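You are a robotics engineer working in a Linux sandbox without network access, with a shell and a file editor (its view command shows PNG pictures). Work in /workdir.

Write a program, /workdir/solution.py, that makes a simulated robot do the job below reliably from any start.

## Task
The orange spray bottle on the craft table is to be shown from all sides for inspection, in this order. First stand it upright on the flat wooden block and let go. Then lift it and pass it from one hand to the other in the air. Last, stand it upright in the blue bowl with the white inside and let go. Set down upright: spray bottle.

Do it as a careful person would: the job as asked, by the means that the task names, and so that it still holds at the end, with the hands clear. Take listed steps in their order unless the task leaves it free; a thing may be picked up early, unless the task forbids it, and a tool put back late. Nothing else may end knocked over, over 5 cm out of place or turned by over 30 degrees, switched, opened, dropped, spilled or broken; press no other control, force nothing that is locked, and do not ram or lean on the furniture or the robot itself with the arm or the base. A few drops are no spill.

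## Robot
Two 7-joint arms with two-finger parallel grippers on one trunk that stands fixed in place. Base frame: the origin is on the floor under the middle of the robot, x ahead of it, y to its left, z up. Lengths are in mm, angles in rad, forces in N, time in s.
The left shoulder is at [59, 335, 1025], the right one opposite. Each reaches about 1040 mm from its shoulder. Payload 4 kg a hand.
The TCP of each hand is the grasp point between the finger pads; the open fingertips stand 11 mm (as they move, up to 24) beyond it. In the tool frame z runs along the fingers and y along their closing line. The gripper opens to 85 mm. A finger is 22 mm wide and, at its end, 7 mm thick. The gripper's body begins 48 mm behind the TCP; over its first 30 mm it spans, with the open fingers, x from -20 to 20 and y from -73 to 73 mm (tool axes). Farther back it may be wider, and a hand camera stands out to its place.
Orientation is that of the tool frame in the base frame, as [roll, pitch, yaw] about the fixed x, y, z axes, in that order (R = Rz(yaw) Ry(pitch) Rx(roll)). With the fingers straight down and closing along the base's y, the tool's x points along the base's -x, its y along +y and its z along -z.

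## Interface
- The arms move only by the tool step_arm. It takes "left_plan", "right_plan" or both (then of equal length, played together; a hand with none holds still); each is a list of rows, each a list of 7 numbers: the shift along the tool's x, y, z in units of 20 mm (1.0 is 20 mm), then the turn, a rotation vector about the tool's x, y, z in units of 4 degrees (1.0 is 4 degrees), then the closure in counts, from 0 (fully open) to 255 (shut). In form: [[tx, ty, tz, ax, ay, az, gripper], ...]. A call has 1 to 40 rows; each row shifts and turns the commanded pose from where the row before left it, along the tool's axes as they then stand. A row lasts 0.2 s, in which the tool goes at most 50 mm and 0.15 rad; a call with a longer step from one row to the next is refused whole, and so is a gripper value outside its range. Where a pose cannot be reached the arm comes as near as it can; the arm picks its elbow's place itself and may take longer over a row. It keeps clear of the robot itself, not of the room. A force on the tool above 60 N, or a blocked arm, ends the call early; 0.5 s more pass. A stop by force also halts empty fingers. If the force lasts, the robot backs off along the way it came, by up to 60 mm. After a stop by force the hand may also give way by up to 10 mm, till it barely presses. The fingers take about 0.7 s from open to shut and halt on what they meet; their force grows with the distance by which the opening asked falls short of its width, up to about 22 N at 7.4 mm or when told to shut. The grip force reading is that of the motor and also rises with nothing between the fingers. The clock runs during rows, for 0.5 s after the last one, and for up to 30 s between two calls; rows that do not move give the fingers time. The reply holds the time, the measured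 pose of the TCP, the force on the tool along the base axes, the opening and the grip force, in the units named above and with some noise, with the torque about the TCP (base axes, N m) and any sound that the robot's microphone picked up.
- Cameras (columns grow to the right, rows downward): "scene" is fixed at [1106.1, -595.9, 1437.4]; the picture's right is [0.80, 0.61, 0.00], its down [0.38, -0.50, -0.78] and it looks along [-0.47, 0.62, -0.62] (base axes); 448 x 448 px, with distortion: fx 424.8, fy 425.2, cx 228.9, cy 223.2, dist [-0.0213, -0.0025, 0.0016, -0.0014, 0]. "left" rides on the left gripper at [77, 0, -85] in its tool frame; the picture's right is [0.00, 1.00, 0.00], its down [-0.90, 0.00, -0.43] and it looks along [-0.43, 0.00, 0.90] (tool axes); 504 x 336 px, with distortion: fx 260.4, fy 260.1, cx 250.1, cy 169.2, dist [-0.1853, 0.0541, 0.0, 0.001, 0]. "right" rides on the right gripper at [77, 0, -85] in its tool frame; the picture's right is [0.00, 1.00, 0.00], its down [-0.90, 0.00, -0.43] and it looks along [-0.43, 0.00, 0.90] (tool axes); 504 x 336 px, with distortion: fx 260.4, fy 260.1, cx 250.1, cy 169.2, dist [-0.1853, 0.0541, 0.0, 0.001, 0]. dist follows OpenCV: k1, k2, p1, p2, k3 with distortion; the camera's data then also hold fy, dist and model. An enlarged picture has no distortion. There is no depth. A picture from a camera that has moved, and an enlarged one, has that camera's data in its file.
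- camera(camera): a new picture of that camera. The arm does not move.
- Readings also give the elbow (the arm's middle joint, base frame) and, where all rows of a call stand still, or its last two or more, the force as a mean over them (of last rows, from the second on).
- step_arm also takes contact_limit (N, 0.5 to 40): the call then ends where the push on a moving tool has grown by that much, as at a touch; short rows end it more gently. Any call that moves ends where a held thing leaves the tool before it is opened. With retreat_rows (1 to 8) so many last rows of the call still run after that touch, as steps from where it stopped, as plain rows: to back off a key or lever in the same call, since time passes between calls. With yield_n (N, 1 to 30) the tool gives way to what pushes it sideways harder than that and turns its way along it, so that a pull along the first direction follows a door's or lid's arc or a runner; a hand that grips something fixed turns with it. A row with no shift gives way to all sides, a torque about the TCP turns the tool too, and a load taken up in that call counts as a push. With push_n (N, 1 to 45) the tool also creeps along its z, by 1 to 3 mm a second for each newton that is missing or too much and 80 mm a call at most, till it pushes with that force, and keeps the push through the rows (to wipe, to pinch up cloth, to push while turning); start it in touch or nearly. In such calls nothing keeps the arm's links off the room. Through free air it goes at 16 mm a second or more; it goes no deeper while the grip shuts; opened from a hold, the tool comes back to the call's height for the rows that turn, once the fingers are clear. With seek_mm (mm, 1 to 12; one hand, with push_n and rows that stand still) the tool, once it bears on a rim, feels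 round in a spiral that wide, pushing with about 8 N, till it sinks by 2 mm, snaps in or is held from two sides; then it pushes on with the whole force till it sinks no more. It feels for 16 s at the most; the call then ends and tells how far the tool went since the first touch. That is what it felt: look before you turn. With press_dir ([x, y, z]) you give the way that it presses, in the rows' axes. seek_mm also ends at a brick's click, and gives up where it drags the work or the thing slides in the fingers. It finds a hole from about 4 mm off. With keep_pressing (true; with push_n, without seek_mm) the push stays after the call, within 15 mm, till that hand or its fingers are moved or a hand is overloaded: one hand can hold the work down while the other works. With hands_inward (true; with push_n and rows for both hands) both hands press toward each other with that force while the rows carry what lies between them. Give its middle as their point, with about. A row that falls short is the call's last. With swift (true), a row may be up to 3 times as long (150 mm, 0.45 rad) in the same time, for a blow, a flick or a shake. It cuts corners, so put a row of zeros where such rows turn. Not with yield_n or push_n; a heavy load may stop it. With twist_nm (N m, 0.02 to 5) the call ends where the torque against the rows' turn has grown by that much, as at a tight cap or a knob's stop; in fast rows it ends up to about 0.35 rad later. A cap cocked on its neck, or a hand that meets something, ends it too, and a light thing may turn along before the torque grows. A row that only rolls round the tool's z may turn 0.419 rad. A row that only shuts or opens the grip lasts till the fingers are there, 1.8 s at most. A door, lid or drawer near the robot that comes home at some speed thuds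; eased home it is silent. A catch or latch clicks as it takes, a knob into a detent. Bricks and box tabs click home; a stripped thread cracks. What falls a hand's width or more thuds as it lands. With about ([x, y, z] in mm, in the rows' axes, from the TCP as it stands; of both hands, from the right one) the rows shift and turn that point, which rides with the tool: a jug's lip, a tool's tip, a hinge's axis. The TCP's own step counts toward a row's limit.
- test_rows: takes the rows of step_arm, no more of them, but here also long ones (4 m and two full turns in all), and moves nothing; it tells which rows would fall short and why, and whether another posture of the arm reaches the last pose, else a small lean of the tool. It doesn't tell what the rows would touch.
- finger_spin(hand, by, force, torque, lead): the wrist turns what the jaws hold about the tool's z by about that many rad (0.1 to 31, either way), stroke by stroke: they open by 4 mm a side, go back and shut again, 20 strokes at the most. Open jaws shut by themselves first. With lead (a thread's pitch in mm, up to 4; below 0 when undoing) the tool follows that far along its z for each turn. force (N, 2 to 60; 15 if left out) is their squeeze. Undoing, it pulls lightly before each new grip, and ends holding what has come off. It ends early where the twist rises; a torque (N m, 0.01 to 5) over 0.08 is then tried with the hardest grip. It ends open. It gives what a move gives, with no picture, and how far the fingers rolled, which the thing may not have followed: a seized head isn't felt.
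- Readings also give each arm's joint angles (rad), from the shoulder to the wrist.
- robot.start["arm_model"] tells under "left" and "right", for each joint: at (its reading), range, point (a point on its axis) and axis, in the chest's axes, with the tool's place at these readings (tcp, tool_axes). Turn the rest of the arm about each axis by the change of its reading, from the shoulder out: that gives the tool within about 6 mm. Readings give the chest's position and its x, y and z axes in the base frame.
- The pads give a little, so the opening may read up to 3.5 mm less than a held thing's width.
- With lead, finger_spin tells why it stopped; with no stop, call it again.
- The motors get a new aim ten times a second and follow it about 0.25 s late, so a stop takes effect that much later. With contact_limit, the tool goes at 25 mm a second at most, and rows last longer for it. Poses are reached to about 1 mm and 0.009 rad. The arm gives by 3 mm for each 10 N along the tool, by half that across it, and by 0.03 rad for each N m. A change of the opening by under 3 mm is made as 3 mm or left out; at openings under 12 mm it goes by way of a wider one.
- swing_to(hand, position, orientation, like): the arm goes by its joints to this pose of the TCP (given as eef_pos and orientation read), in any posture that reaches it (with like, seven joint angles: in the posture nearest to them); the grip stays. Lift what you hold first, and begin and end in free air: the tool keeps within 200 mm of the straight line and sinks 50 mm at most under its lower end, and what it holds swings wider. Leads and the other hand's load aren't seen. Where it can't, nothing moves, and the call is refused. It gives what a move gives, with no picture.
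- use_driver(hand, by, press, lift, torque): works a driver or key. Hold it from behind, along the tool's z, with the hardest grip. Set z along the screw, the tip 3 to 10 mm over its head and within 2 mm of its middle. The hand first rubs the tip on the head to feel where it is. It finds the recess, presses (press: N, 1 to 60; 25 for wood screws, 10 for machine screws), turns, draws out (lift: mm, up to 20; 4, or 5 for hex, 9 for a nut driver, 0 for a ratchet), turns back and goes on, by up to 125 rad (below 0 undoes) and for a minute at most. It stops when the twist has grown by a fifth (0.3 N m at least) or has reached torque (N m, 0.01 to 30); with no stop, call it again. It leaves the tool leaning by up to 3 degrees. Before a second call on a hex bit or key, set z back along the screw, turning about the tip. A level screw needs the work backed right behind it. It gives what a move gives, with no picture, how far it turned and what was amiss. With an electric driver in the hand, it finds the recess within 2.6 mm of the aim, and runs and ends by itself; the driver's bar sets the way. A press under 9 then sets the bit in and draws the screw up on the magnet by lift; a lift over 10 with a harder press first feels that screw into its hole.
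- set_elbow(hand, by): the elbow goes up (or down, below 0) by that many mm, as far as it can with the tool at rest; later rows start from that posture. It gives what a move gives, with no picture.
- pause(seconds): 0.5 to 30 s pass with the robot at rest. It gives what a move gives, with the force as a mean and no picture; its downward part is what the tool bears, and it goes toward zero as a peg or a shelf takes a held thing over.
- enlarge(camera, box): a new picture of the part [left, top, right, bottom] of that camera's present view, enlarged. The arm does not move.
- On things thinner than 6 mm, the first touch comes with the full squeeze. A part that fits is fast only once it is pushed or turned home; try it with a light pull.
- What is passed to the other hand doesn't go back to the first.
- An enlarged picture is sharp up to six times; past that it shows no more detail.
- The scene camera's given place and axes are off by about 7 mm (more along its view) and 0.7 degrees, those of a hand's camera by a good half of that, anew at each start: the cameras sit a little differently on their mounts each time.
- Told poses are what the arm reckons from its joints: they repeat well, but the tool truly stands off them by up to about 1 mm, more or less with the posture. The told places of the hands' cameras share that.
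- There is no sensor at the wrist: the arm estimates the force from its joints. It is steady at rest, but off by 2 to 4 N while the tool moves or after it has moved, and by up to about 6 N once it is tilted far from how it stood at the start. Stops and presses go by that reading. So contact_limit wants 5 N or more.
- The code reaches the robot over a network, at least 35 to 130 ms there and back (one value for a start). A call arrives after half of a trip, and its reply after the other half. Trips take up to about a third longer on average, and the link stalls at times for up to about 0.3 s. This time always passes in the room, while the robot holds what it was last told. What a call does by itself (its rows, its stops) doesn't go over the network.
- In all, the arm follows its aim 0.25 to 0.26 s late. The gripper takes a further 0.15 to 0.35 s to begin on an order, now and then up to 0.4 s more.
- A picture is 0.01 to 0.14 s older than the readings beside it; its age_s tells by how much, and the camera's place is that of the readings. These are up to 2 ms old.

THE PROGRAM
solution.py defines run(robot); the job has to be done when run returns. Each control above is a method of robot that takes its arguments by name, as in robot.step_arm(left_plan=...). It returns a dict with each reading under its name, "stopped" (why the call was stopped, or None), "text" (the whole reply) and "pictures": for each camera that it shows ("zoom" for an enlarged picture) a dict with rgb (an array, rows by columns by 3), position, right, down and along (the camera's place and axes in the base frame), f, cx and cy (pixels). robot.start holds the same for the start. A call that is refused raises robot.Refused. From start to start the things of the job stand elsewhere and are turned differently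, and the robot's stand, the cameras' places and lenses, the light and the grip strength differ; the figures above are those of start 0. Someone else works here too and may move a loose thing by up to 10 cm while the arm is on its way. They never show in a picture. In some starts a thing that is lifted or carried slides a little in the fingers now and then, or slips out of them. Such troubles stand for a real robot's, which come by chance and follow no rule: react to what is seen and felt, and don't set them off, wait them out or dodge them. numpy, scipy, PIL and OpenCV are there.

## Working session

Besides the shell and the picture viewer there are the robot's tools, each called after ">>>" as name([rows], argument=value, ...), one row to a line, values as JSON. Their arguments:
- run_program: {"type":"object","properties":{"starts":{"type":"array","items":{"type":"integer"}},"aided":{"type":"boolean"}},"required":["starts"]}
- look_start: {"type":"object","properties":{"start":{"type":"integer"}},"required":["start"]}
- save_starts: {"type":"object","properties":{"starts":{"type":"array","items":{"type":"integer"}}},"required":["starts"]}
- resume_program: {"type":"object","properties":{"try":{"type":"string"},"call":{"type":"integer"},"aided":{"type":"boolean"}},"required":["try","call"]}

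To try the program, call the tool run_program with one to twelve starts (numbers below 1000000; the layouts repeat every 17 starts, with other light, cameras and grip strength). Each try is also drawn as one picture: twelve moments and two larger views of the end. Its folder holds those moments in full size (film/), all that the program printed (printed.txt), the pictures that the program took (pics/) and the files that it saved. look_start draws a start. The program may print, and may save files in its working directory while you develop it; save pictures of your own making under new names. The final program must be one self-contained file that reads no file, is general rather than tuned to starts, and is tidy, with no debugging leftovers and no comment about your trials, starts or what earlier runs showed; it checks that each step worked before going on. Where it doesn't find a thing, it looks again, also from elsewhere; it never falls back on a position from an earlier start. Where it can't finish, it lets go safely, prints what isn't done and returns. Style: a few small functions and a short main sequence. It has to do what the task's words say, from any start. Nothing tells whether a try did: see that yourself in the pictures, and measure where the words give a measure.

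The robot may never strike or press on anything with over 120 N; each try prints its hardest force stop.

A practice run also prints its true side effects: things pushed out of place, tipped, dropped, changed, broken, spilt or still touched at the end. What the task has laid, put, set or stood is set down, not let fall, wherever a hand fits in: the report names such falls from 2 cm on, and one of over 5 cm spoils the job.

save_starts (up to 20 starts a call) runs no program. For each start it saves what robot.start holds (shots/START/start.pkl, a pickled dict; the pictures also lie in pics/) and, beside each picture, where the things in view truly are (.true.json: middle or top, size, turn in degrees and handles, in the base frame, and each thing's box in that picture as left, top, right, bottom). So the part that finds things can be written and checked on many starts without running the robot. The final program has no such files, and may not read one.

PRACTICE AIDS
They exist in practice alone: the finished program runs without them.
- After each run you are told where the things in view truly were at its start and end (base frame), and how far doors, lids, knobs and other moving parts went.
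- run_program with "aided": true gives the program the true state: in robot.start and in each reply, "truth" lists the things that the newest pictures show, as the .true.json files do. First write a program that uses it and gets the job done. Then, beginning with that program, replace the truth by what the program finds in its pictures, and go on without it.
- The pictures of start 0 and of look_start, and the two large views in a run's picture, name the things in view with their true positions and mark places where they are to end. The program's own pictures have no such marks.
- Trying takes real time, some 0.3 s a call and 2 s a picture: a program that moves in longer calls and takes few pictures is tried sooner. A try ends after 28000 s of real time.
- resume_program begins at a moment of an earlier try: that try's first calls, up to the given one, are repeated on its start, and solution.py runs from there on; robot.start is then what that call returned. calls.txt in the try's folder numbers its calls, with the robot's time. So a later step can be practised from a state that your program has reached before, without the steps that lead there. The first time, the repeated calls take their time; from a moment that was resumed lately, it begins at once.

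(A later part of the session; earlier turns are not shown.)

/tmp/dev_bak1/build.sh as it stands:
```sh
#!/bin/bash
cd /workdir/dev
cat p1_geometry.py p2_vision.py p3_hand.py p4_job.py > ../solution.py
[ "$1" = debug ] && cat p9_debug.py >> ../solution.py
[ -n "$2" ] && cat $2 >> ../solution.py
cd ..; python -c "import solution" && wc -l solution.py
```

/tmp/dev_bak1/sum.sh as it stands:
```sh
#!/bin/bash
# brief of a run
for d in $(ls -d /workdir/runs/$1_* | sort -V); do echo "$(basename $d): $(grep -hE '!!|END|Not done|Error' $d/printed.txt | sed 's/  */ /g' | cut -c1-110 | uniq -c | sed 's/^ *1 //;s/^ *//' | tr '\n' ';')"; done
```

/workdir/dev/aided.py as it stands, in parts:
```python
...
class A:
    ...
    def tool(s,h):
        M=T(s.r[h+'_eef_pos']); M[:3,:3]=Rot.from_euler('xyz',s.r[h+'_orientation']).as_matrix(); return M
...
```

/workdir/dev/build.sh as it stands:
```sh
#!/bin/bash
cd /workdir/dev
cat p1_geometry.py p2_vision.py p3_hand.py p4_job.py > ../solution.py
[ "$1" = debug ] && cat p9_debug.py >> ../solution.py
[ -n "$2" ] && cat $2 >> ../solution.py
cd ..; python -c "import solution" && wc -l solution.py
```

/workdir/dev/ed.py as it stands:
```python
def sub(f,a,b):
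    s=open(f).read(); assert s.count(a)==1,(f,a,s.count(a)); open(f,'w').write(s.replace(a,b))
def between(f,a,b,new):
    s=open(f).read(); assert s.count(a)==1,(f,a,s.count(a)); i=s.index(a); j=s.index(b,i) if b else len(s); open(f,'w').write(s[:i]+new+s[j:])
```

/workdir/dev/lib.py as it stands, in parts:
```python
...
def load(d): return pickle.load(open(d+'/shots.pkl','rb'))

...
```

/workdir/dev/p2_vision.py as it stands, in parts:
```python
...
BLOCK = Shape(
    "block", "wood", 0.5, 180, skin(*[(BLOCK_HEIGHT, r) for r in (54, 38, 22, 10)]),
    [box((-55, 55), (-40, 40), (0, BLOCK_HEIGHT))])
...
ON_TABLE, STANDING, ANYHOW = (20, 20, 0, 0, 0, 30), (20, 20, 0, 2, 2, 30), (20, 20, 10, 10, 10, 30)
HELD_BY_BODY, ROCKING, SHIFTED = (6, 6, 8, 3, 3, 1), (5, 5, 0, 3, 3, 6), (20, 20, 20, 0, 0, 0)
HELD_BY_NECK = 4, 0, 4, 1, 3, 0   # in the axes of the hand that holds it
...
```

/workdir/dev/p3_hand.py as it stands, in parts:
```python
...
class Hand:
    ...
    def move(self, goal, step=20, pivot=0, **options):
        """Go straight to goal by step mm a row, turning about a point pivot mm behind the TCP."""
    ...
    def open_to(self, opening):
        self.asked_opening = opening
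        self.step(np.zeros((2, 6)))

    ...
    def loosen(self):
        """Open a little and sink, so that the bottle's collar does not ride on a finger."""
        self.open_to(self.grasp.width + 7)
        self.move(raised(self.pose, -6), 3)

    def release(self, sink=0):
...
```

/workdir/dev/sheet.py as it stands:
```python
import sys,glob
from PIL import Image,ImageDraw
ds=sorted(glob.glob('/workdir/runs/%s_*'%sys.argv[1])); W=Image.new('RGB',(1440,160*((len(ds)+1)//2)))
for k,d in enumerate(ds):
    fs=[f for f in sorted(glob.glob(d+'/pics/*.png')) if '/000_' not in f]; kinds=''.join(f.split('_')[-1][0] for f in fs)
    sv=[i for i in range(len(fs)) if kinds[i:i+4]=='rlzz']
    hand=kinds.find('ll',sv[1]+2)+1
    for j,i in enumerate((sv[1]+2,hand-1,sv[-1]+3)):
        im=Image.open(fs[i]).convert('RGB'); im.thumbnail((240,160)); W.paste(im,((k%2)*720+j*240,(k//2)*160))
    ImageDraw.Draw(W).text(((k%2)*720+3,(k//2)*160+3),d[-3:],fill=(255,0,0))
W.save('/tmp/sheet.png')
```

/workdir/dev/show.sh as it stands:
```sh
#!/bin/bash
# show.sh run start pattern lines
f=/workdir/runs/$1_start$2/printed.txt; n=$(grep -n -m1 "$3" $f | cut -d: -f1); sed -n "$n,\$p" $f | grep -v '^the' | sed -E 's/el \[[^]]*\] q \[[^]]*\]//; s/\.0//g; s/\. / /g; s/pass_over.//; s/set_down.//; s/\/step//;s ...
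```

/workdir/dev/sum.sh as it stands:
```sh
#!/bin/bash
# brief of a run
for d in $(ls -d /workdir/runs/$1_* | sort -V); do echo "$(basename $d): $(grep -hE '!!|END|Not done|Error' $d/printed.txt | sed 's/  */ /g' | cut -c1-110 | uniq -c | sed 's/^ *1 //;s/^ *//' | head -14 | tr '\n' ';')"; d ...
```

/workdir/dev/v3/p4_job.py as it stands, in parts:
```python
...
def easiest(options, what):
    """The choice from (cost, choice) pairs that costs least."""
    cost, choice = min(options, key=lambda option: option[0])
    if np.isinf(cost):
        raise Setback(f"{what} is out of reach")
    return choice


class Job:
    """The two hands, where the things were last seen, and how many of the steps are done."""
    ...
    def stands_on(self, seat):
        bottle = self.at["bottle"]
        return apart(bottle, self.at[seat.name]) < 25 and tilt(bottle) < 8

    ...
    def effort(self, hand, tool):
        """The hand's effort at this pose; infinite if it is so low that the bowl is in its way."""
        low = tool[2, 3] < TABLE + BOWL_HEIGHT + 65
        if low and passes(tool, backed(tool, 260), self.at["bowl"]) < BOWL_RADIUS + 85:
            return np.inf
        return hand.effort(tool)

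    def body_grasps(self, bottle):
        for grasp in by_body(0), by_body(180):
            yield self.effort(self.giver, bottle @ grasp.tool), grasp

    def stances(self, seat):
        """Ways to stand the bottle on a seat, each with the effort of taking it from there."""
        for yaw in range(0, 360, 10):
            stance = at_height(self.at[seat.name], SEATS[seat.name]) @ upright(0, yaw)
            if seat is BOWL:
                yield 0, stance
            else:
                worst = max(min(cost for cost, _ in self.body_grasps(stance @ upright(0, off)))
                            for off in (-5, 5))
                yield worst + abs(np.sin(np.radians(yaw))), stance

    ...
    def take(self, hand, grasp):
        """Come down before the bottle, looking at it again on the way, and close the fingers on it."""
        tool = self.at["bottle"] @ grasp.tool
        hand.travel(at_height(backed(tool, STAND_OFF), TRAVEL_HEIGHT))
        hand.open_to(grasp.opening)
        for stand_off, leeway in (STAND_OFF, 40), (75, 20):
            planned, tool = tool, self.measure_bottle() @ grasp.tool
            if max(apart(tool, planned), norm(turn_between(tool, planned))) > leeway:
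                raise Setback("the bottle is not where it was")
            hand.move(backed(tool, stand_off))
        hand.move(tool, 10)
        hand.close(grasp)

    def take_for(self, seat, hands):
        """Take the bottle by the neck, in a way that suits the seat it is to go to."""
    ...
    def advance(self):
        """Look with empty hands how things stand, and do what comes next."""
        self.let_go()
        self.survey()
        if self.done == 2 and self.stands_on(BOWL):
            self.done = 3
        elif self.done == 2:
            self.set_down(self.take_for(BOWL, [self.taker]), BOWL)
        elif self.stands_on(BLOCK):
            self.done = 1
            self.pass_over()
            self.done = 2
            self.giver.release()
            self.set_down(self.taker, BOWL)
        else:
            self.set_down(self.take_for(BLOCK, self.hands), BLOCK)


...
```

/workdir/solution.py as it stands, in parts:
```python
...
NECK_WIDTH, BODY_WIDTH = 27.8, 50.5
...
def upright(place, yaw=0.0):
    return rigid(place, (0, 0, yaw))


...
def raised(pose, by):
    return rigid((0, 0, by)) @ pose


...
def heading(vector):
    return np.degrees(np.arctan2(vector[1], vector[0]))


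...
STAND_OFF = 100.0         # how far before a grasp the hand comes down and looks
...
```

```bash
cd /workdir/dev; python - <<'E'
from ed import sub
sub('p2_vision.py','= (6, 6, 8, 3, 3, 1),','= (6, 6, 20, 3, 3, 1),')
sub('p4_job.py','for stand_off, leeway in (STAND_OFF, 40), (75, 20):','for stand_off in STAND_OFF, 75:')
sub('p4_job.py','planned))) > leeway:','planned))) > 35:')
sub('p4_job.py','''            yield self.effort(self.giver, bottle @ grasp.tool), grasp
''','''            yield self.effort(self.giver, bottle @ grasp.tool), grasp

    def lifting_effort(self, bottle):
        return min(cost for cost, _ in self.body_grasps(bottle))
''')
sub('p4_job.py','''                worst = max(min(cost for cost, _ in self.body_grasps(stance @ upright(0, off)))
                            for off in (-5, 5))
''','''                worst = max(self.lifting_effort(stance @ upright(0, off)) for off in (-10, 10))
''')
sub('p4_job.py','elif self.stands_on(BLOCK):','elif self.stands_on(BLOCK) and self.lifting_effort(self.at["bottle"]) < np.inf:')
E
./build.sh; cd ..; cat > dev/tfeas.py <<'E'
import sys,json,glob,pickle; sys.path[:0]=['/workdir','/workdir/dev']
import numpy as np, solution as N, clean_v4 as O
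from solution import upright,heading
class R: start=pickle.load(open('/workdir/shots/0/start.pkl','rb'))
L=[]
for k in range(17):
    T={}
    for f in glob.glob('/workdir/shots/%d/**/*.true.json'%k,recursive=True):
        d=json.load(open(f)); T.update({t['name']:t for t in (d if isinstance(d,list) else d.get('things',[]))})
    if 'cereal bowl' in T: L.append([[*T[n]['centre'][:2],T[n].get('yaw',0)] for n in('small spray bottle','wooden base','cereal bowl')])
L=np.array(L,float); print(len(L)); rng=np.random.default_rng(0)
def plan(S,l):
    j=S.Job(R); j.at=dict(bottle=upright((*l[0,:2],760),l[0,2]+180)@upright((-9.5,0,0)),block=upright((*l[1,:2],760),l[1,2]),bowl=upright((*l[2,:2],760)))
    j.take=lambda hand,g: setattr(hand,'grasp',g)
    try: h=j.take_for(S.BLOCK,j.hands); st=S.easiest([(a+h.effort(st@h.grasp.tool),st) for a,st in j.stances(S.BLOCK)],'')
    except S.Setback: return None
    return h.name[0],round(heading(h.grasp.tool[:3,2])),round(heading(st[:3,0]))
for k,l in enumerate(L):
    a,b=plan(O,l),plan(N,l)
    if a!=b: print(k,a,b)
for sd in 6,50:
    P=[l+rng.normal(size=(3,3))*(sd,sd,4) for l in L for _ in range(8)]
    print(sd,[(sum(p is None for p in Q),sum(p is not None and p[0]=='l' for p in Q)) for Q in ([plan(S,l) for l in P] for S in (O,N))],len(P))
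E
python dev/tfeas.py
```

```text
862 solution.py
17
7 ('r', 180, -151) ('r', 180, -141)
10 ('r', 90, -121) ('r', 50, 9)
12 ('r', -90, 68) ('r', -90, 58)
6 [(1, 0), (1, 2)] 136
50 [(10, 6), (10, 6)] 136
```

```bash
cd /workdir; sed '/^for k,l in enumerate/,$d' dev/tfeas.py > dev/tfeas2.py; cat >> dev/tfeas2.py <<'E'
from collections import Counter
for k,l in enumerate(L):
    E=[rng.normal(size=(3,3))*((4,4,3),(7,7,30),(6,6,3)) for _ in range(30)]
    for n,S in ('old',O),('new',N):
        Q=[plan(S,l+e) for e in E]
        if any(p is None or p[0]=='l' for p in Q) or k in(7,10): print(k,n,dict(Counter(p and p[:2] for p in Q)),[np.round(e[:,:2]).ravel().tolist() for e,p in zip(E,Q) if p is None][:2])
E
python dev/tfeas2.py | cut -c1-220
```

```text
17
2 old {('r', 180): 20, ('r', -50): 9, ('l', 180): 1} []
2 new {('r', 180): 20, None: 3, ('l', 180): 6, ('r', -50): 1} [[0.0, 3.0, 3.0, 3.0, 1.0, -2.0], [2.0, 4.0, 5.0, -0.0, -6.0, -5.0]]
7 old {('r', 180): 30} []
7 new {('r', 180): 30} []
10 old {('r', 90): 7, ('r', 60): 18, ('r', 50): 4, ('r', 40): 1} []
10 new {('r', 50): 11, ('r', 60): 17, ('r', 90): 2} []
```

```bash
cd /workdir/dev; python - <<'E'
from ed import sub
sub('p4_job.py','''                worst = max(self.lifting_effort(stance @ upright(0, off)) for off in (-10, 10))
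                yield worst + abs(np.sin(np.radians(yaw))), stance
''','''                efforts = [self.lifting_effort(stance @ upright(0, off)) for off in (0, -5, 5, -12, 12)]
                yield efforts[0] + 2 * np.isinf(efforts).sum() + abs(np.sin(np.radians(yaw))), stance
''')
sub('p4_job.py','each with the effort of taking it from there.','each with the effort and risk of taking it from there.')
E
./build.sh; cd ..; awk 'length>104' solution.py; python dev/tfeas.py; sed -i 's/^    return h.name\[0\],round(heading(h.grasp.tool\[:3,2\])),/    m=min([abs(o) for o in range(-12,13) if np.isinf(min(c for c,_ in j.body_grasps(st@upright(0,o))))]+[13])\n    return h.name[0],(round(heading(h.grasp.tool[:3,2])),"tight" if m<=5 else "mid" if m<13 else "ok"),/' dev/tfeas2.py; python dev/tfeas2.py | tr -d "' " | cut -c1-220
```

```text
862 solution.py
17
1 ('r', 180, -149) ('r', 180, -159)
3 ('r', 0, 23) ('r', 0, 33)
10 ('r', 90, -121) ('r', 60, -1)
12 ('r', -90, 68) ('r', -90, 58)
16 ('r', 30, 24) ('r', 30, 14)
6 [(1, 0), (0, 0)] 136
50 [(10, 6), (10, 6)] 136
17
2old{(r,(180,ok)):20,(r,(-50,mid)):8,(r,(-50,ok)):1,(l,(180,mid)):1}[]
2new{(r,(180,ok)):20,(r,(-50,mid)):8,(r,(-50,ok)):1,(l,(180,mid)):1}[]
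7old{(r,(180,ok)):30}[]
7new{(r,(180,ok)):30}[]
10old{(r,(90,mid)):4,(r,(60,mid)):7,(r,(90,ok)):3,(r,(60,ok)):10,(r,(60,tight)):1,(r,(50,ok)):4,(r,(40,mid)):1}[]
10new{(r,(50,ok)):2,(r,(60,ok)):24,(r,(90,ok)):4}[]
```

```bash
cd /workdir/dev; cat > x_turn.py <<'E'

_X={'set':0,'slid':0}
_stances,_sd,_hs2=Job.stances,Job.set_down,Job.has_slid
def stances(self,seat):
    if _X['set']: return _stances(self,seat)
    return [(0,upright((*self.at['block'][:2,3],774),y)) for y in (100,110)]
def set_down(self,hand,seat):
    _sd(self,hand,seat); _X['set']+=1; print('   !!SET',seat.name)
def has_slid(self,hand):
    r=_hs2(self,hand); _X['slid']+=1; return r or _X['slid']==1
Job.stances,Job.set_down,Job.has_slid=stances,set_down,has_slid
E
./build.sh debug x_turn.py
```

```text
946 solution.py
```

>>> run_program(starts=[318,320], aided=true)

```text
start 318: the program ran to its end; ended at 310 s after 180 calls; force stops 0; side effects: none; picture: runs/043_start318/film.png
truly, at the start (base frame, mm): small spray bottle middle [856.0, 78.0, 872.0], turned -39.0 degrees; wooden base middle [721.0, -173.0, 767.0], turned -102.0 degrees; cereal bowl middle [774.0, 380.0, 794.0], turned 121.0 degrees; small spray bottle trigger middle [833.0, 98.0, 940.0], turned to -0.0 degrees (shut 0.0, open 20.0)
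truly, at the end (base frame, mm): small spray bottle middle [766.0, 382.0, 883.0], turned -13.0 degrees; wooden base middle [720.0, -183.0, 767.0], turned -102.0 degrees; cereal bowl middle [774.0, 380.0, 794.0], turned 121.0 degrees; small spray bottle trigger middle [736.0, 389.0, 951.0], turned to -0.0 degrees (shut 0.0, open 20.0)
truly, parts that move: small spray bottle trigger turns from 0 (shut) to 20 (open) degrees: -0 at the start, -0 to -0 on the way, -0 at the end; stapler top turns from -9 (shut) to -140 (open) degrees: -8.8 at the start, -8.8 to -8.8 on the way, -8.8 at the end; staple magazine turns from -7 (shut) to 2 (open) degrees: -6.6 at the start, -6.6 to -6.6 on the way, -6.6 at the end

start 320: the program ran to its end; ended at 272 s after 166 calls; force stops 0; side effects: none; picture: runs/043_start320/film.png
truly, at the start (base frame, mm): small spray bottle middle [888.0, -94.0, 872.0], turned -31.0 degrees; wooden base middle [723.0, -267.0, 767.0], turned 97.0 degrees; cereal bowl middle [755.0, 72.0, 794.0], turned 38.0 degrees
truly, at the end (base frame, mm): small spray bottle middle [748.0, 77.0, 883.0], turned -26.0 degrees; wooden base middle [723.0, -267.0, 767.0], turned 97.0 degrees; cereal bowl middle [755.0, 72.0, 794.0], turned 38.0 degrees
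truly, parts that move: small spray bottle trigger turns from 0 (shut) to 20 (open) degrees: -0 at the start, -0 to -0 on the way, -0 at the end; pupil of eye two turns from 0 (shut) to 360 (open) degrees: 0 at the start, 0 to 0 on the way, 0 at the end; pupil of eye one turns from 0 (shut) to 360 (open) degrees: -0.2 at the start, -0.2 to -0.2 on the way, -0.2 at the end; stapler top turns from -9 (shut) to -140 (open) degrees: -8.8 at the start, -8.8 to -8.8 on the way, -8.8 at the end; staple magazine turns from -7 (shut) to 2 (open) degrees: -6.6 at the start, -6.6 to -6.6 on the way, -6.6 at the end
```

```bash
cd /workdir; dev/sum.sh 043; grep -h '# has_slid' runs/043_*/printed.txt; grep -h '/lower/' runs/043_*/printed.txt | sed -E 's/el \[[^]]*\] q \[[^]]*\]//; s/\.0//g; s/\. / /g; s/\/step//;s/ +/ /g;s/STOP.*/STOP/' | cut -c1-120
```

```text
043_start318: 2  !!SET block;!!MOVED wooden base [721.0, -173.0, 767.0] [720.0, -183.0, 767.0];!!LEANS-1 6 (-0.9);!!LEANS-1 2 (0.3);!!FREE 0 (2.0);!!SET bowl;END done 3 real 288 cpu 13;
043_start320: 2  !!SET block;!!LEANS+1 6 (2.3);!!FREE 1 (0.2);!!SET bowl;END done 3 real 258 cpu 13;
   # has_slid* bottle [740.6 -40.1 793. ] yaw 88 tilt 0.5 share 0.93 err [ 0.9 -0.7 -0.7] yaw -0.1 truetilt 0
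   # has_slid* bottle [742.6 -80.5 786.5] yaw 88 tilt 0.8 share 0.91 err [ 0.5  0.8 -7.2] yaw 0.5 truetilt 1
29 set_down/set_down/lower/move r 61.2 [ 714 -177 926.] op 27.5 F [-1 -4 -2.] B [718, -165, 886] -70 0 STOP
62 set_down/set_down/lower/move r 117.8 [ 712 -172 922.] op 28.5 F [ 2 -0 0.] B [724, -166, 886] -119 0 STOP
90 pass_over/lower/move r 165.5 [740 -45 814.] op 50.9 F [-1 -0 -1.] B [741, -30, 872] -91 0 STOP
129 set_down/set_down/lower/move l 240 [764 381 922.] op 28 F [-0 -2 -3.] B [765, 377, 884] -7 0 STOP
145 set_down/set_down/lower/move l 262.3 [764 383 923.] op 28 F [ 1 -1 -5.] B [766, 379, 883] -5 0 STOP
161 set_down/set_down/lower/move l 281.5 [765 386 923.] op 28 F [ 0 -2 -4.] B [766, 381, 883] -13 0 STOP
30 set_down/set_down/lower/move l 62.5 [ 723 -258 923.] op 28 F [-2 -3 -1.] B [724, -257, 887] -70 1 STOP
64 set_down/set_down/lower/move r 115.9 [ 717 -264 923.] op 28.4 F [ 0 -2 -1.] B [730, -260, 887] -129 1 STOP
91 pass_over/lower/move r 161 [740 -86 814.] op 50.8 F [ 1 -2 -1.] B [740, -71, 873] -93 1 STOP
130 set_down/set_down/lower/move l 226.3 [751 77 918.] op 28 F [-1 -1 0.] B [749, 80, 884] -29 1 STOP
146 set_down/set_down/lower/move l 245 [750 75 918.] op 28 F [ 0 -1 -0.] B [748, 77, 883] -26 1 STOP
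```

```bash
cd /workdir; dev/show.sh 043 318 'pass_over/lower' 16 | grep -v '#' | cut -c1-100
```

```text
90 lower/move r 165.5 [740 -45 814.] op 50.9 F [-1 -0 -1.] B [741, -30, 872] -91 0 STOP
91 release/loosen/open_to r 166.7 [740 -45 814.] op 58.4 F [ 0 -0 2.] B [740, -29, 872] -91 0 
92 release/loosen/move r 168 [740 -45 808.] op 58.4 F [ 1 -2 3.] B [740, -29, 872] -91 0 
93 release/open_to r 169.4 [740 -45 808.] op 85.1 F [ 2 -2 4.] B [740, -29, 872] -91 0 
 !!MOVED wooden base [721, -173, 767] [720, -183, 767]
94 release/move r 172.2 [ 737 -144 828.] op 85.1 F [-1 -3 2.] B [740, -29, 872] -91 0 
95 take/travel/move r 174.7 [ 737 -144 1090.] op 85.1 F [-2 -1 2.] B [740, -29, 872] -91 0 
96 take/open_to r 175.7 [ 737 -144 1090.] op 85.1 F [-2 -1 3.] B [740, -29, 872] -91 0 
99 take/move r 179.6 [ 738 -142 834.] op 85.1 F [-2 -1 4.] B [740, -29, 872] -91 0 
102 take/move r 181.3 [ 737 -118 828.] op 85.1 F [-2 -2 1.] B [740, -29, 872] -91 0 
103 take/move r 183.6 [738 -44 813.] op 85.1 F [-0 -3 3.] B [740, -29, 872] -91 0 
104 take/close/open_to r 185.2 [739 -44 813.] op 63.2 F [-0 -2 3.] B [740, -29, 872] -91 0 
```

```bash
cd /workdir/dev; python - <<'E'
from ed import sub
sub('p3_hand.py','''        """Open a little and sink, so that the bottle's collar does not ride on a finger."""
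        self.open_to(self.grasp.width + 7)
        self.move(raised(self.pose, -6), 3)
''','''        """Open a little; at the neck also sink, so that the collar does not ride on a finger."""
        self.open_to(self.grasp.width + 7)
        if self.grasp.width < (NECK_WIDTH + BODY_WIDTH) / 2:
            self.move(raised(self.pose, -6), 3)
''')
E
./build.sh; cp ../solution.py clean_v5.py; diff clean_v4.py ../solution.py | grep -c '^>'; grep -cE 'truth|open\(|pickle' ../solution.py
```

```text
863 solution.py
13
0
```

>>> run_program(starts=[350,351,352,353,354,355,356,357,358,359,360,361])

```text
start 350: the program ran to its end; ended at 236 s after 133 calls; force stops 0; side effects: none; picture: runs/044_start350/film.png
truly, at the start (base frame, mm): small spray bottle middle [845.0, 92.0, 872.0], turned 136.0 degrees; wooden base middle [765.0, -297.0, 767.0], turned -111.0 degrees; cereal bowl middle [706.0, 411.0, 794.0], turned 86.0 degrees
truly, at the end (base frame, mm): small spray bottle middle [698.0, 411.0, 883.0], turned -17.0 degrees; wooden base middle [765.0, -297.0, 767.0], turned -111.0 degrees; cereal bowl middle [706.0, 411.0, 794.0], turned 86.0 degrees; small spray bottle trigger middle [668.0, 418.0, 951.0], turned to -0.0 degrees (shut 0.0, open 20.0)
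truly, parts that move: small spray bottle trigger turns from 0 (shut) to 20 (open) degrees: -0 at the start, -0 to -0 on the way, -0 at the end; stapler top turns from -9 (shut) to -140 (open) degrees: -8.8 at the start, -8.8 to -8.8 on the way, -8.8 at the end; staple magazine turns from -7 (shut) to 2 (open) degrees: -6.6 at the start, -6.6 to -6.6 on the way, -6.6 at the end

start 351: the program ran to its end; ended at 185 s after 98 calls; force stops 0; side effects: none; picture: runs/044_start351/film.png
truly, at the start (base frame, mm): small spray bottle middle [920.0, 3.0, 872.0], turned -92.0 degrees; wooden base middle [887.0, -142.0, 767.0], turned -43.0 degrees; cereal bowl middle [749.0, 84.0, 794.0], turned -79.0 degrees
truly, at the end (base frame, mm): small spray bottle middle [741.0, 86.0, 883.0], turned -32.0 degrees; wooden base middle [887.0, -142.0, 767.0], turned -43.0 degrees; cereal bowl middle [749.0, 84.0, 794.0], turned -79.0 degrees; small spray bottle trigger middle [714.0, 101.0, 951.0], turned to -0.0 degrees (shut 0.0, open 20.0)
truly, parts that move: small spray bottle trigger turns from 0 (shut) to 20 (open) degrees: -0 at the start, -0 to -0 on the way, -0 at the end; stapler top turns from -9 (shut) to -140 (open) degrees: -8.8 at the start, -8.8 to -8.8 on the way, -8.8 at the end; staple magazine turns from -7 (shut) to 2 (open) degrees: -6.6 at the start, -6.6 to -6.6 on the way, -6.6 at the end

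start 352: the program ran to its end; ended at 182 s after 100 calls; force stops 0; side effects: none; picture: runs/044_start352/film.png
truly, at the start (base frame, mm): small spray bottle middle [856.0, 78.0, 872.0], turned -39.0 degrees; wooden base middle [721.0, -173.0, 767.0], turned -102.0 degrees; cereal bowl middle [774.0, 380.0, 794.0], turned 121.0 degrees
truly, at the end (base frame, mm): small spray bottle middle [765.0, 382.0, 883.0], turned -16.0 degrees; wooden base middle [721.0, -173.0, 767.0], turned -102.0 degrees; cereal bowl middle [774.0, 380.0, 794.0], turned 121.0 degrees; small spray bottle trigger middle [734.0, 390.0, 951.0], turned to -0.0 degrees (shut 0.0, open 20.0)
truly, parts that move: small spray bottle trigger turns from 0 (shut) to 20 (open) degrees: -0 at the start, -0 to -0 on the way, -0 at the end; stapler top turns from -9 (shut) to -140 (open) degrees: -8.8 at the start, -8.8 to -8.8 on the way, -8.8 at the end; staple magazine turns from -7 (shut) to 2 (open) degrees: -6.6 at the start, -6.6 to -6.6 on the way, -6.6 at the end

start 353: the program ran to its end; ended at 173 s after 97 calls; force stops 0; side effects: none; picture: runs/044_start353/film.png
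truly, at the start (base frame, mm): small spray bottle middle [758.0, -181.0, 872.0], turned -111.0 degrees; wooden base middle [722.0, -318.0, 767.0], turned -88.0 degrees; cereal bowl middle [869.0, 248.0, 794.0], turned -7.0 degrees; small spray bottle trigger middle [769.0, -153.0, 940.0], turned to -0.0 degrees (shut 0.0, open 20.0)
truly, at the end (base frame, mm): small spray bottle middle [858.0, 246.0, 883.0], turned -20.0 degrees; wooden base middle [722.0, -318.0, 767.0], turned -88.0 degrees; cereal bowl middle [869.0, 248.0, 794.0], turned -7.0 degrees; small spray bottle trigger middle [828.0, 253.0, 950.0], turned to -0.0 degrees (shut 0.0, open 20.0)
truly, parts that move: small spray bottle trigger turns from 0 (shut) to 20 (open) degrees: -0 at the start, -0 to -0 on the way, -0 at the end; stapler top turns from -9 (shut) to -140 (open) degrees: -8.8 at the start, -8.8 to -8.8 on the way, -8.8 at the end; staple magazine turns from -7 (shut) to 2 (open) degrees: -6.6 at the start, -6.6 to -6.6 on the way, -6.6 at the end

start 354: the program ran to its end; ended at 209 s after 117 calls; force stops 0; side effects: none; picture: runs/044_start354/film.png
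truly, at the start (base frame, mm): small spray bottle middle [888.0, -94.0, 872.0], turned -31.0 degrees; wooden base middle [723.0, -267.0, 767.0], turned 97.0 degrees; cereal bowl middle [755.0, 72.0, 794.0], turned 38.0 degrees
truly, at the end (base frame, mm): small spray bottle middle [761.0, 68.0, 883.0], turned 153.0 degrees; wooden base middle [723.0, -267.0, 767.0], turned 97.0 degrees; cereal bowl middle [755.0, 72.0, 794.0], turned 38.0 degrees
truly, parts that move: small spray bottle trigger turns from 0 (shut) to 20 (open) degrees: -0 at the start, -0 to -0 on the way, -0 at the end; stapler top turns from -9 (shut) to -140 (open) degrees: -8.8 at the start, -8.8 to -8.8 on the way, -8.8 at the end; staple magazine turns from -7 (shut) to 2 (open) degrees: -6.6 at the start, -6.6 to -6.6 on the way, -6.6 at the end

start 355: the program ran to its end; ended at 178 s after 100 calls; force stops 0; side effects: none; picture: runs/044_start355/film.png
truly, at the start (base frame, mm): small spray bottle middle [778.0, 55.0, 872.0], turned -16.0 degrees; wooden base middle [826.0, -262.0, 767.0], turned 88.0 degrees; cereal bowl middle [853.0, 228.0, 794.0], turned -54.0 degrees; small spray bottle trigger middle [748.0, 63.0, 940.0], turned to -0.0 degrees (shut 0.0, open 20.0)
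truly, at the end (base frame, mm): small spray bottle middle [861.0, 225.0, 883.0], turned 157.0 degrees; wooden base middle [826.0, -262.0, 767.0], turned 88.0 degrees; cereal bowl middle [853.0, 228.0, 794.0], turned -54.0 degrees
truly, parts that move: small spray bottle trigger turns from 0 (shut) to 20 (open) degrees: -0 at the start, -0 to -0 on the way, -0 at the end; stapler top turns from -9 (shut) to -140 (open) degrees: -8.8 at the start, -8.8 to -8.8 on the way, -8.8 at the end; staple magazine turns from -7 (shut) to 2 (open) degrees: -6.6 at the start, -6.6 to -6.6 on the way, -6.6 at the end

start 356: the program ran to its end; ended at 187 s after 102 calls; force stops 0; side effects: none; picture: runs/044_start356/film.png
truly, at the start (base frame, mm): small spray bottle middle [855.0, -1.0, 872.0], turned 132.0 degrees; wooden base middle [885.0, -215.0, 767.0], turned -156.0 degrees; cereal bowl middle [822.0, 295.0, 794.0], turned 116.0 degrees
truly, at the end (base frame, mm): small spray bottle middle [815.0, 301.0, 883.0], turned -18.0 degrees; wooden base middle [885.0, -215.0, 767.0], turned -156.0 degrees; cereal bowl middle [822.0, 295.0, 794.0], turned 116.0 degrees; small spray bottle trigger middle [786.0, 313.0, 951.0], turned to -0.0 degrees (shut 0.0, open 20.0)
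truly, parts that move: small spray bottle trigger turns from 0 (shut) to 20 (open) degrees: -0 at the start, -0 to -0 on the way, -0 at the end; stapler top turns from -9 (shut) to -140 (open) degrees: -8.8 at the start, -8.8 to -8.8 on the way, -8.8 at the end; staple magazine turns from -7 (shut) to 2 (open) degrees: -6.6 at the start, -6.6 to -6.6 on the way, -6.6 at the end

start 357: the program ran to its end; ended at 215 s after 131 calls; force stops 0; side effects: none; picture: runs/044_start357/film.png
truly, at the start (base frame, mm): small spray bottle middle [844.0, -72.0, 872.0], turned 149.0 degrees; wooden base middle [818.0, -239.0, 767.0], turned -123.0 degrees; cereal bowl middle [851.0, 284.0, 794.0], turned 164.0 degrees
truly, at the end (base frame, mm): small spray bottle middle [843.0, 287.0, 883.0], turned -17.0 degrees; wooden base middle [818.0, -239.0, 767.0], turned -123.0 degrees; cereal bowl middle [851.0, 284.0, 794.0], turned 163.0 degrees; small spray bottle trigger middle [814.0, 296.0, 951.0], turned to -0.0 degrees (shut 0.0, open 20.0)
truly, parts that move: small spray bottle trigger turns from 0 (shut) to 20 (open) degrees: -0 at the start, -0 to -0 on the way, -0 at the end; stapler top turns from -9 (shut) to -140 (open) degrees: -8.8 at the start, -8.8 to -8.8 on the way, -8.8 at the end; staple magazine turns from -7 (shut) to 2 (open) degrees: -6.6 at the start, -6.6 to -6.6 on the way, -6.6 at the end

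start 358: the program ran to its end; ended at 178 s after 99 calls; force stops 0; side effects: none; picture: runs/044_start358/film.png
truly, at the start (base frame, mm): small spray bottle middle [769.0, 133.0, 872.0], turned 69.0 degrees; wooden base middle [907.0, -108.0, 767.0], turned 131.0 degrees; cereal bowl middle [803.0, 299.0, 794.0], turned 91.0 degrees
truly, at the end (base frame, mm): small spray bottle middle [811.0, 294.0, 883.0], turned 175.0 degrees; wooden base middle [907.0, -108.0, 767.0], turned 131.0 degrees; cereal bowl middle [803.0, 299.0, 794.0], turned 91.0 degrees; small spray bottle trigger middle [841.0, 287.0, 951.0], turned to -0.0 degrees (shut 0.0, open 20.0)
truly, parts that move: small spray bottle trigger turns from 0 (shut) to 20 (open) degrees: -0 at the start, -0 to -0 on the way, -0 at the end; stapler top turns from -9 (shut) to -140 (open) degrees: -8.8 at the start, -8.8 to -8.8 on the way, -8.8 at the end; staple magazine turns from -7 (shut) to 2 (open) degrees: -6.6 at the start, -6.6 to -6.6 on the way, -6.6 at the end

start 359: the program ran to its end; ended at 223 s after 121 calls; force stops 0; side effects: none; picture: runs/044_start359/film.png
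truly, at the start (base frame, mm): small spray bottle middle [749.0, 2.0, 872.0], turned -39.0 degrees; wooden base middle [913.0, 35.0, 767.0], turned -33.0 degrees; cereal bowl middle [771.0, 325.0, 794.0], turned -142.0 degrees; small spray bottle trigger middle [726.0, 22.0, 940.0], turned to -0.0 degrees (shut 0.0, open 20.0)
truly, at the end (base frame, mm): small spray bottle middle [777.0, 319.0, 883.0], turned 158.0 degrees; wooden base middle [913.0, 35.0, 767.0], turned -33.0 degrees; cereal bowl middle [771.0, 325.0, 794.0], turned -142.0 degrees; small spray bottle trigger middle [804.0, 306.0, 951.0], turned to -0.0 degrees (shut 0.0, open 20.0)
truly, parts that move: small spray bottle trigger turns from 0 (shut) to 20 (open) degrees: -0 at the start, -0 to -0 on the way, -0 at the end; stapler top turns from -9 (shut) to -140 (open) degrees: -8.8 at the start, -8.8 to -8.8 on the way, -8.8 at the end; staple magazine turns from -7 (shut) to 2 (open) degrees: -6.6 at the start, -6.6 to -6.6 on the way, -6.6 at the end

start 360: the program ran to its end; ended at 189 s after 116 calls; force stops 0; side effects: none; picture: runs/044_start360/film.png
truly, at the start (base frame, mm): small spray bottle middle [756.0, -135.0, 872.0], turned -154.0 degrees; wooden base middle [756.0, -275.0, 767.0], turned 43.0 degrees; cereal bowl middle [829.0, 120.0, 794.0], turned -10.0 degrees; small spray bottle trigger middle [783.0, -122.0, 940.0], turned to -0.0 degrees (shut 0.0, open 20.0)
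truly, at the end (base frame, mm): small spray bottle middle [823.0, 126.0, 883.0], turned -31.0 degrees; wooden base middle [756.0, -275.0, 767.0], turned 43.0 degrees; cereal bowl middle [829.0, 120.0, 794.0], turned -10.0 degrees
truly, parts that move: small spray bottle trigger turns from 0 (shut) to 20 (open) degrees: -0 at the start, -0 to -0 on the way, -0 at the end; stapler top turns from -9 (shut) to -140 (open) degrees: -8.8 at the start, -8.8 to -8.8 on the way, -8.8 at the end; staple magazine turns from -7 (shut) to 2 (open) degrees: -6.6 at the start, -6.6 to -6.6 on the way, -6.6 at the end; pupil of eye one turns from 0 (shut) to 360 (open) degrees: -0.2 at the start, -0.2 to -0.2 on the way, -0.2 at the end

start 361: the program ran to its end; ended at 211 s after 116 calls; force stops 0; side effects: none; picture: runs/044_start361/film.png
truly, at the start (base frame, mm): small spray bottle middle [805.0, 65.0, 872.0], turned 36.0 degrees; wooden base middle [919.0, -153.0, 767.0], turned 131.0 degrees; cereal bowl middle [925.0, 509.0, 794.0], turned 35.0 degrees
truly, at the end (base frame, mm): small spray bottle middle [934.0, 508.0, 883.0], turned -178.0 degrees; wooden base middle [919.0, -153.0, 767.0], turned 131.0 degrees; cereal bowl middle [925.0, 509.0, 794.0], turned 35.0 degrees; small spray bottle trigger middle [965.0, 508.0, 951.0], turned to -0.0 degrees (shut 0.0, open 20.0)
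truly, parts that move: small spray bottle trigger turns from 0 (shut) to 20 (open) degrees: -0 at the start, -0 to -0 on the way, -0 at the end; stapler top turns from -9 (shut) to -140 (open) degrees: -8.8 at the start, -8.8 to -8.8 on the way, -8.8 at the end; staple magazine turns from -7 (shut) to 2 (open) degrees: -6.6 at the start, -6.6 to -6.6 on the way, -6.6 at the end
```

>>> run_program(starts=[362,363,364,365,366])

```text
start 362: the program ran to its end; ended at 189 s after 99 calls; force stops 0; side effects: none; picture: runs/045_start362/film.png
truly, at the start (base frame, mm): small spray bottle middle [899.0, 58.0, 872.0], turned 13.0 degrees; wooden base middle [801.0, -283.0, 767.0], turned -126.0 degrees; cereal bowl middle [878.0, 373.0, 794.0], turned 32.0 degrees
truly, at the end (base frame, mm): small spray bottle middle [886.0, 367.0, 883.0], turned 168.0 degrees; wooden base middle [801.0, -283.0, 767.0], turned -126.0 degrees; cereal bowl middle [878.0, 373.0, 794.0], turned 32.0 degrees; small spray bottle trigger middle [916.0, 356.0, 950.0], turned to -0.0 degrees (shut 0.0, open 20.0)
truly, parts that move: small spray bottle trigger turns from 0 (shut) to 20 (open) degrees: -0 at the start, -0 to -0 on the way, -0 at the end; stapler top turns from -9 (shut) to -140 (open) degrees: -8.8 at the start, -8.8 to -8.8 on the way, -8.8 at the end; staple magazine turns from -7 (shut) to 2 (open) degrees: -6.6 at the start, -6.6 to -6.6 on the way, -6.6 at the end

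start 363: the program ran to its end; ended at 169 s after 99 calls; force stops 0; side effects: none; picture: runs/045_start363/film.png
truly, at the start (base frame, mm): small spray bottle middle [715.0, 101.0, 872.0], turned -87.0 degrees; wooden base middle [793.0, -81.0, 767.0], turned -4.0 degrees; cereal bowl middle [784.0, 352.0, 794.0], turned 28.0 degrees; small spray bottle trigger middle [713.0, 132.0, 940.0], turned to -0.0 degrees (shut 0.0, open 20.0)
truly, at the end (base frame, mm): small spray bottle middle [776.0, 356.0, 883.0], turned -17.0 degrees; wooden base middle [793.0, -81.0, 767.0], turned -4.0 degrees; cereal bowl middle [784.0, 352.0, 794.0], turned 28.0 degrees; small spray bottle trigger middle [747.0, 367.0, 951.0], turned to -0.0 degrees (shut 0.0, open 20.0)
truly, parts that move: small spray bottle trigger turns from 0 (shut) to 20 (open) degrees: -0 at the start, -0 to -0 on the way, -0 at the end; stapler top turns from -9 (shut) to -140 (open) degrees: -8.8 at the start, -8.8 to -8.8 on the way, -8.8 at the end; staple magazine turns from -7 (shut) to 2 (open) degrees: -6.6 at the start, -6.6 to -6.6 on the way, -6.6 at the end

start 364: the program ran to its end; ended at 193 s after 117 calls; force stops 0; side effects: none; picture: runs/045_start364/film.png
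truly, at the start (base frame, mm): small spray bottle middle [794.0, 108.0, 872.0], turned 13.0 degrees; wooden base middle [736.0, -8.0, 767.0], turned -161.0 degrees; cereal bowl middle [697.0, 312.0, 794.0], turned 16.0 degrees; small spray bottle trigger middle [764.0, 101.0, 940.0], turned to -0.0 degrees (shut 0.0, open 20.0)
truly, at the end (base frame, mm): small spray bottle middle [704.0, 309.0, 883.0], turned 154.0 degrees; wooden base middle [736.0, -8.0, 767.0], turned -161.0 degrees; cereal bowl middle [697.0, 312.0, 794.0], turned 16.0 degrees; small spray bottle trigger middle [732.0, 297.0, 951.0], turned to -0.0 degrees (shut 0.0, open 20.0)
truly, parts that move: small spray bottle trigger turns from 0 (shut) to 20 (open) degrees: -0 at the start, -0 to -0 on the way, -0 at the end; stapler top turns from -9 (shut) to -140 (open) degrees: -8.8 at the start, -8.8 to -8.8 on the way, -8.8 at the end; staple magazine turns from -7 (shut) to 2 (open) degrees: -6.6 at the start, -6.6 to -6.6 on the way, -6.6 at the end

start 365: the program ran to its end; ended at 181 s after 99 calls; force stops 0; side effects: none; picture: runs/045_start365/film.png
truly, at the start (base frame, mm): small spray bottle middle [882.0, 35.0, 872.0], turned 180.0 degrees; wooden base middle [744.0, -233.0, 767.0], turned -9.0 degrees; cereal bowl middle [841.0, 268.0, 794.0], turned -99.0 degrees
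truly, at the end (base frame, mm): small spray bottle middle [832.0, 269.0, 883.0], turned -15.0 degrees; wooden base middle [744.0, -233.0, 767.0], turned -9.0 degrees; cereal bowl middle [841.0, 268.0, 794.0], turned -99.0 degrees; small spray bottle trigger middle [802.0, 276.0, 951.0], turned to -0.0 degrees (shut 0.0, open 20.0)
truly, parts that move: small spray bottle trigger turns from 0 (shut) to 20 (open) degrees: -0 at the start, -0 to -0 on the way, -0 at the end; stapler top turns from -9 (shut) to -140 (open) degrees: -8.8 at the start, -8.8 to -8.8 on the way, -8.8 at the end; staple magazine turns from -7 (shut) to 2 (open) degrees: -6.6 at the start, -6.6 to -6.6 on the way, -6.6 at the end

start 366: the program ran to its end; ended at 189 s after 98 calls; force stops 0; side effects: none; picture: runs/045_start366/film.png
truly, at the start (base frame, mm): small spray bottle middle [724.0, 12.0, 872.0], turned 90.0 degrees; wooden base middle [886.0, -175.0, 767.0], turned 72.0 degrees; cereal bowl middle [869.0, 473.0, 794.0], turned 70.0 degrees; small spray bottle trigger middle [724.0, -18.0, 940.0], turned to -0.0 degrees (shut 0.0, open 20.0)
truly, at the end (base frame, mm): small spray bottle middle [877.0, 472.0, 883.0], turned 173.0 degrees; wooden base middle [886.0, -175.0, 767.0], turned 72.0 degrees; cereal bowl middle [869.0, 473.0, 794.0], turned 70.0 degrees; small spray bottle trigger middle [908.0, 469.0, 951.0], turned to -0.0 degrees (shut 0.0, open 20.0)
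truly, parts that move: small spray bottle trigger turns from 0 (shut) to 20 (open) degrees: -0 at the start, -0 to -0 on the way, -0 at the end; stapler top turns from -9 (shut) to -140 (open) degrees: -8.8 at the start, -8.8 to -8.8 on the way, -8.8 at the end; staple magazine turns from -7 (shut) to 2 (open) degrees: -6.6 at the start, -6.6 to -6.6 on the way, -6.6 at the end; pupil of eye one turns from 0 (shut) to 360 (open) degrees: -0.2 at the start, -0.2 to -0.2 on the way, -0.2 at the end
```

```bash
cd /workdir; cmp solution.py dev/clean_v5.py && echo same; wc -c runs/04[45]_*/printed.txt | tail -1; python dev/sheet.py '04[45]'
for d in runs/04[45]_*; do k=$(awk '{printf "%s", ($4=="camera")?"c":($4=="enlarge")?"e":"."}' $d/calls.txt | tr -s '.'); echo -n "${d: -3}: takes $(grep -o 'ee\.ce' <<<$k | wc -l) sets $(grep -o '\.e\.e[ce]\.' <<<$k | wc -l); "; done
```

```text
same
0 total
350: takes 3 sets 2; 351: takes 2 sets 1; 352: takes 2 sets 1; 353: takes 2 sets 1; 354: takes 2 sets 1; 355: takes 2 sets 1; 356: takes 2 sets 1; 357: takes 2 sets 2; 358: takes 2 sets 1; 359: takes 3 sets 2; 360: takes 2 sets 1; 361: takes 2 sets 1; 362: takes 2 sets 1; 363: takes 2 sets 1; 364: takes 2 sets 1; 365: takes 2 sets 1; 366: takes 2 sets 1; 
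```

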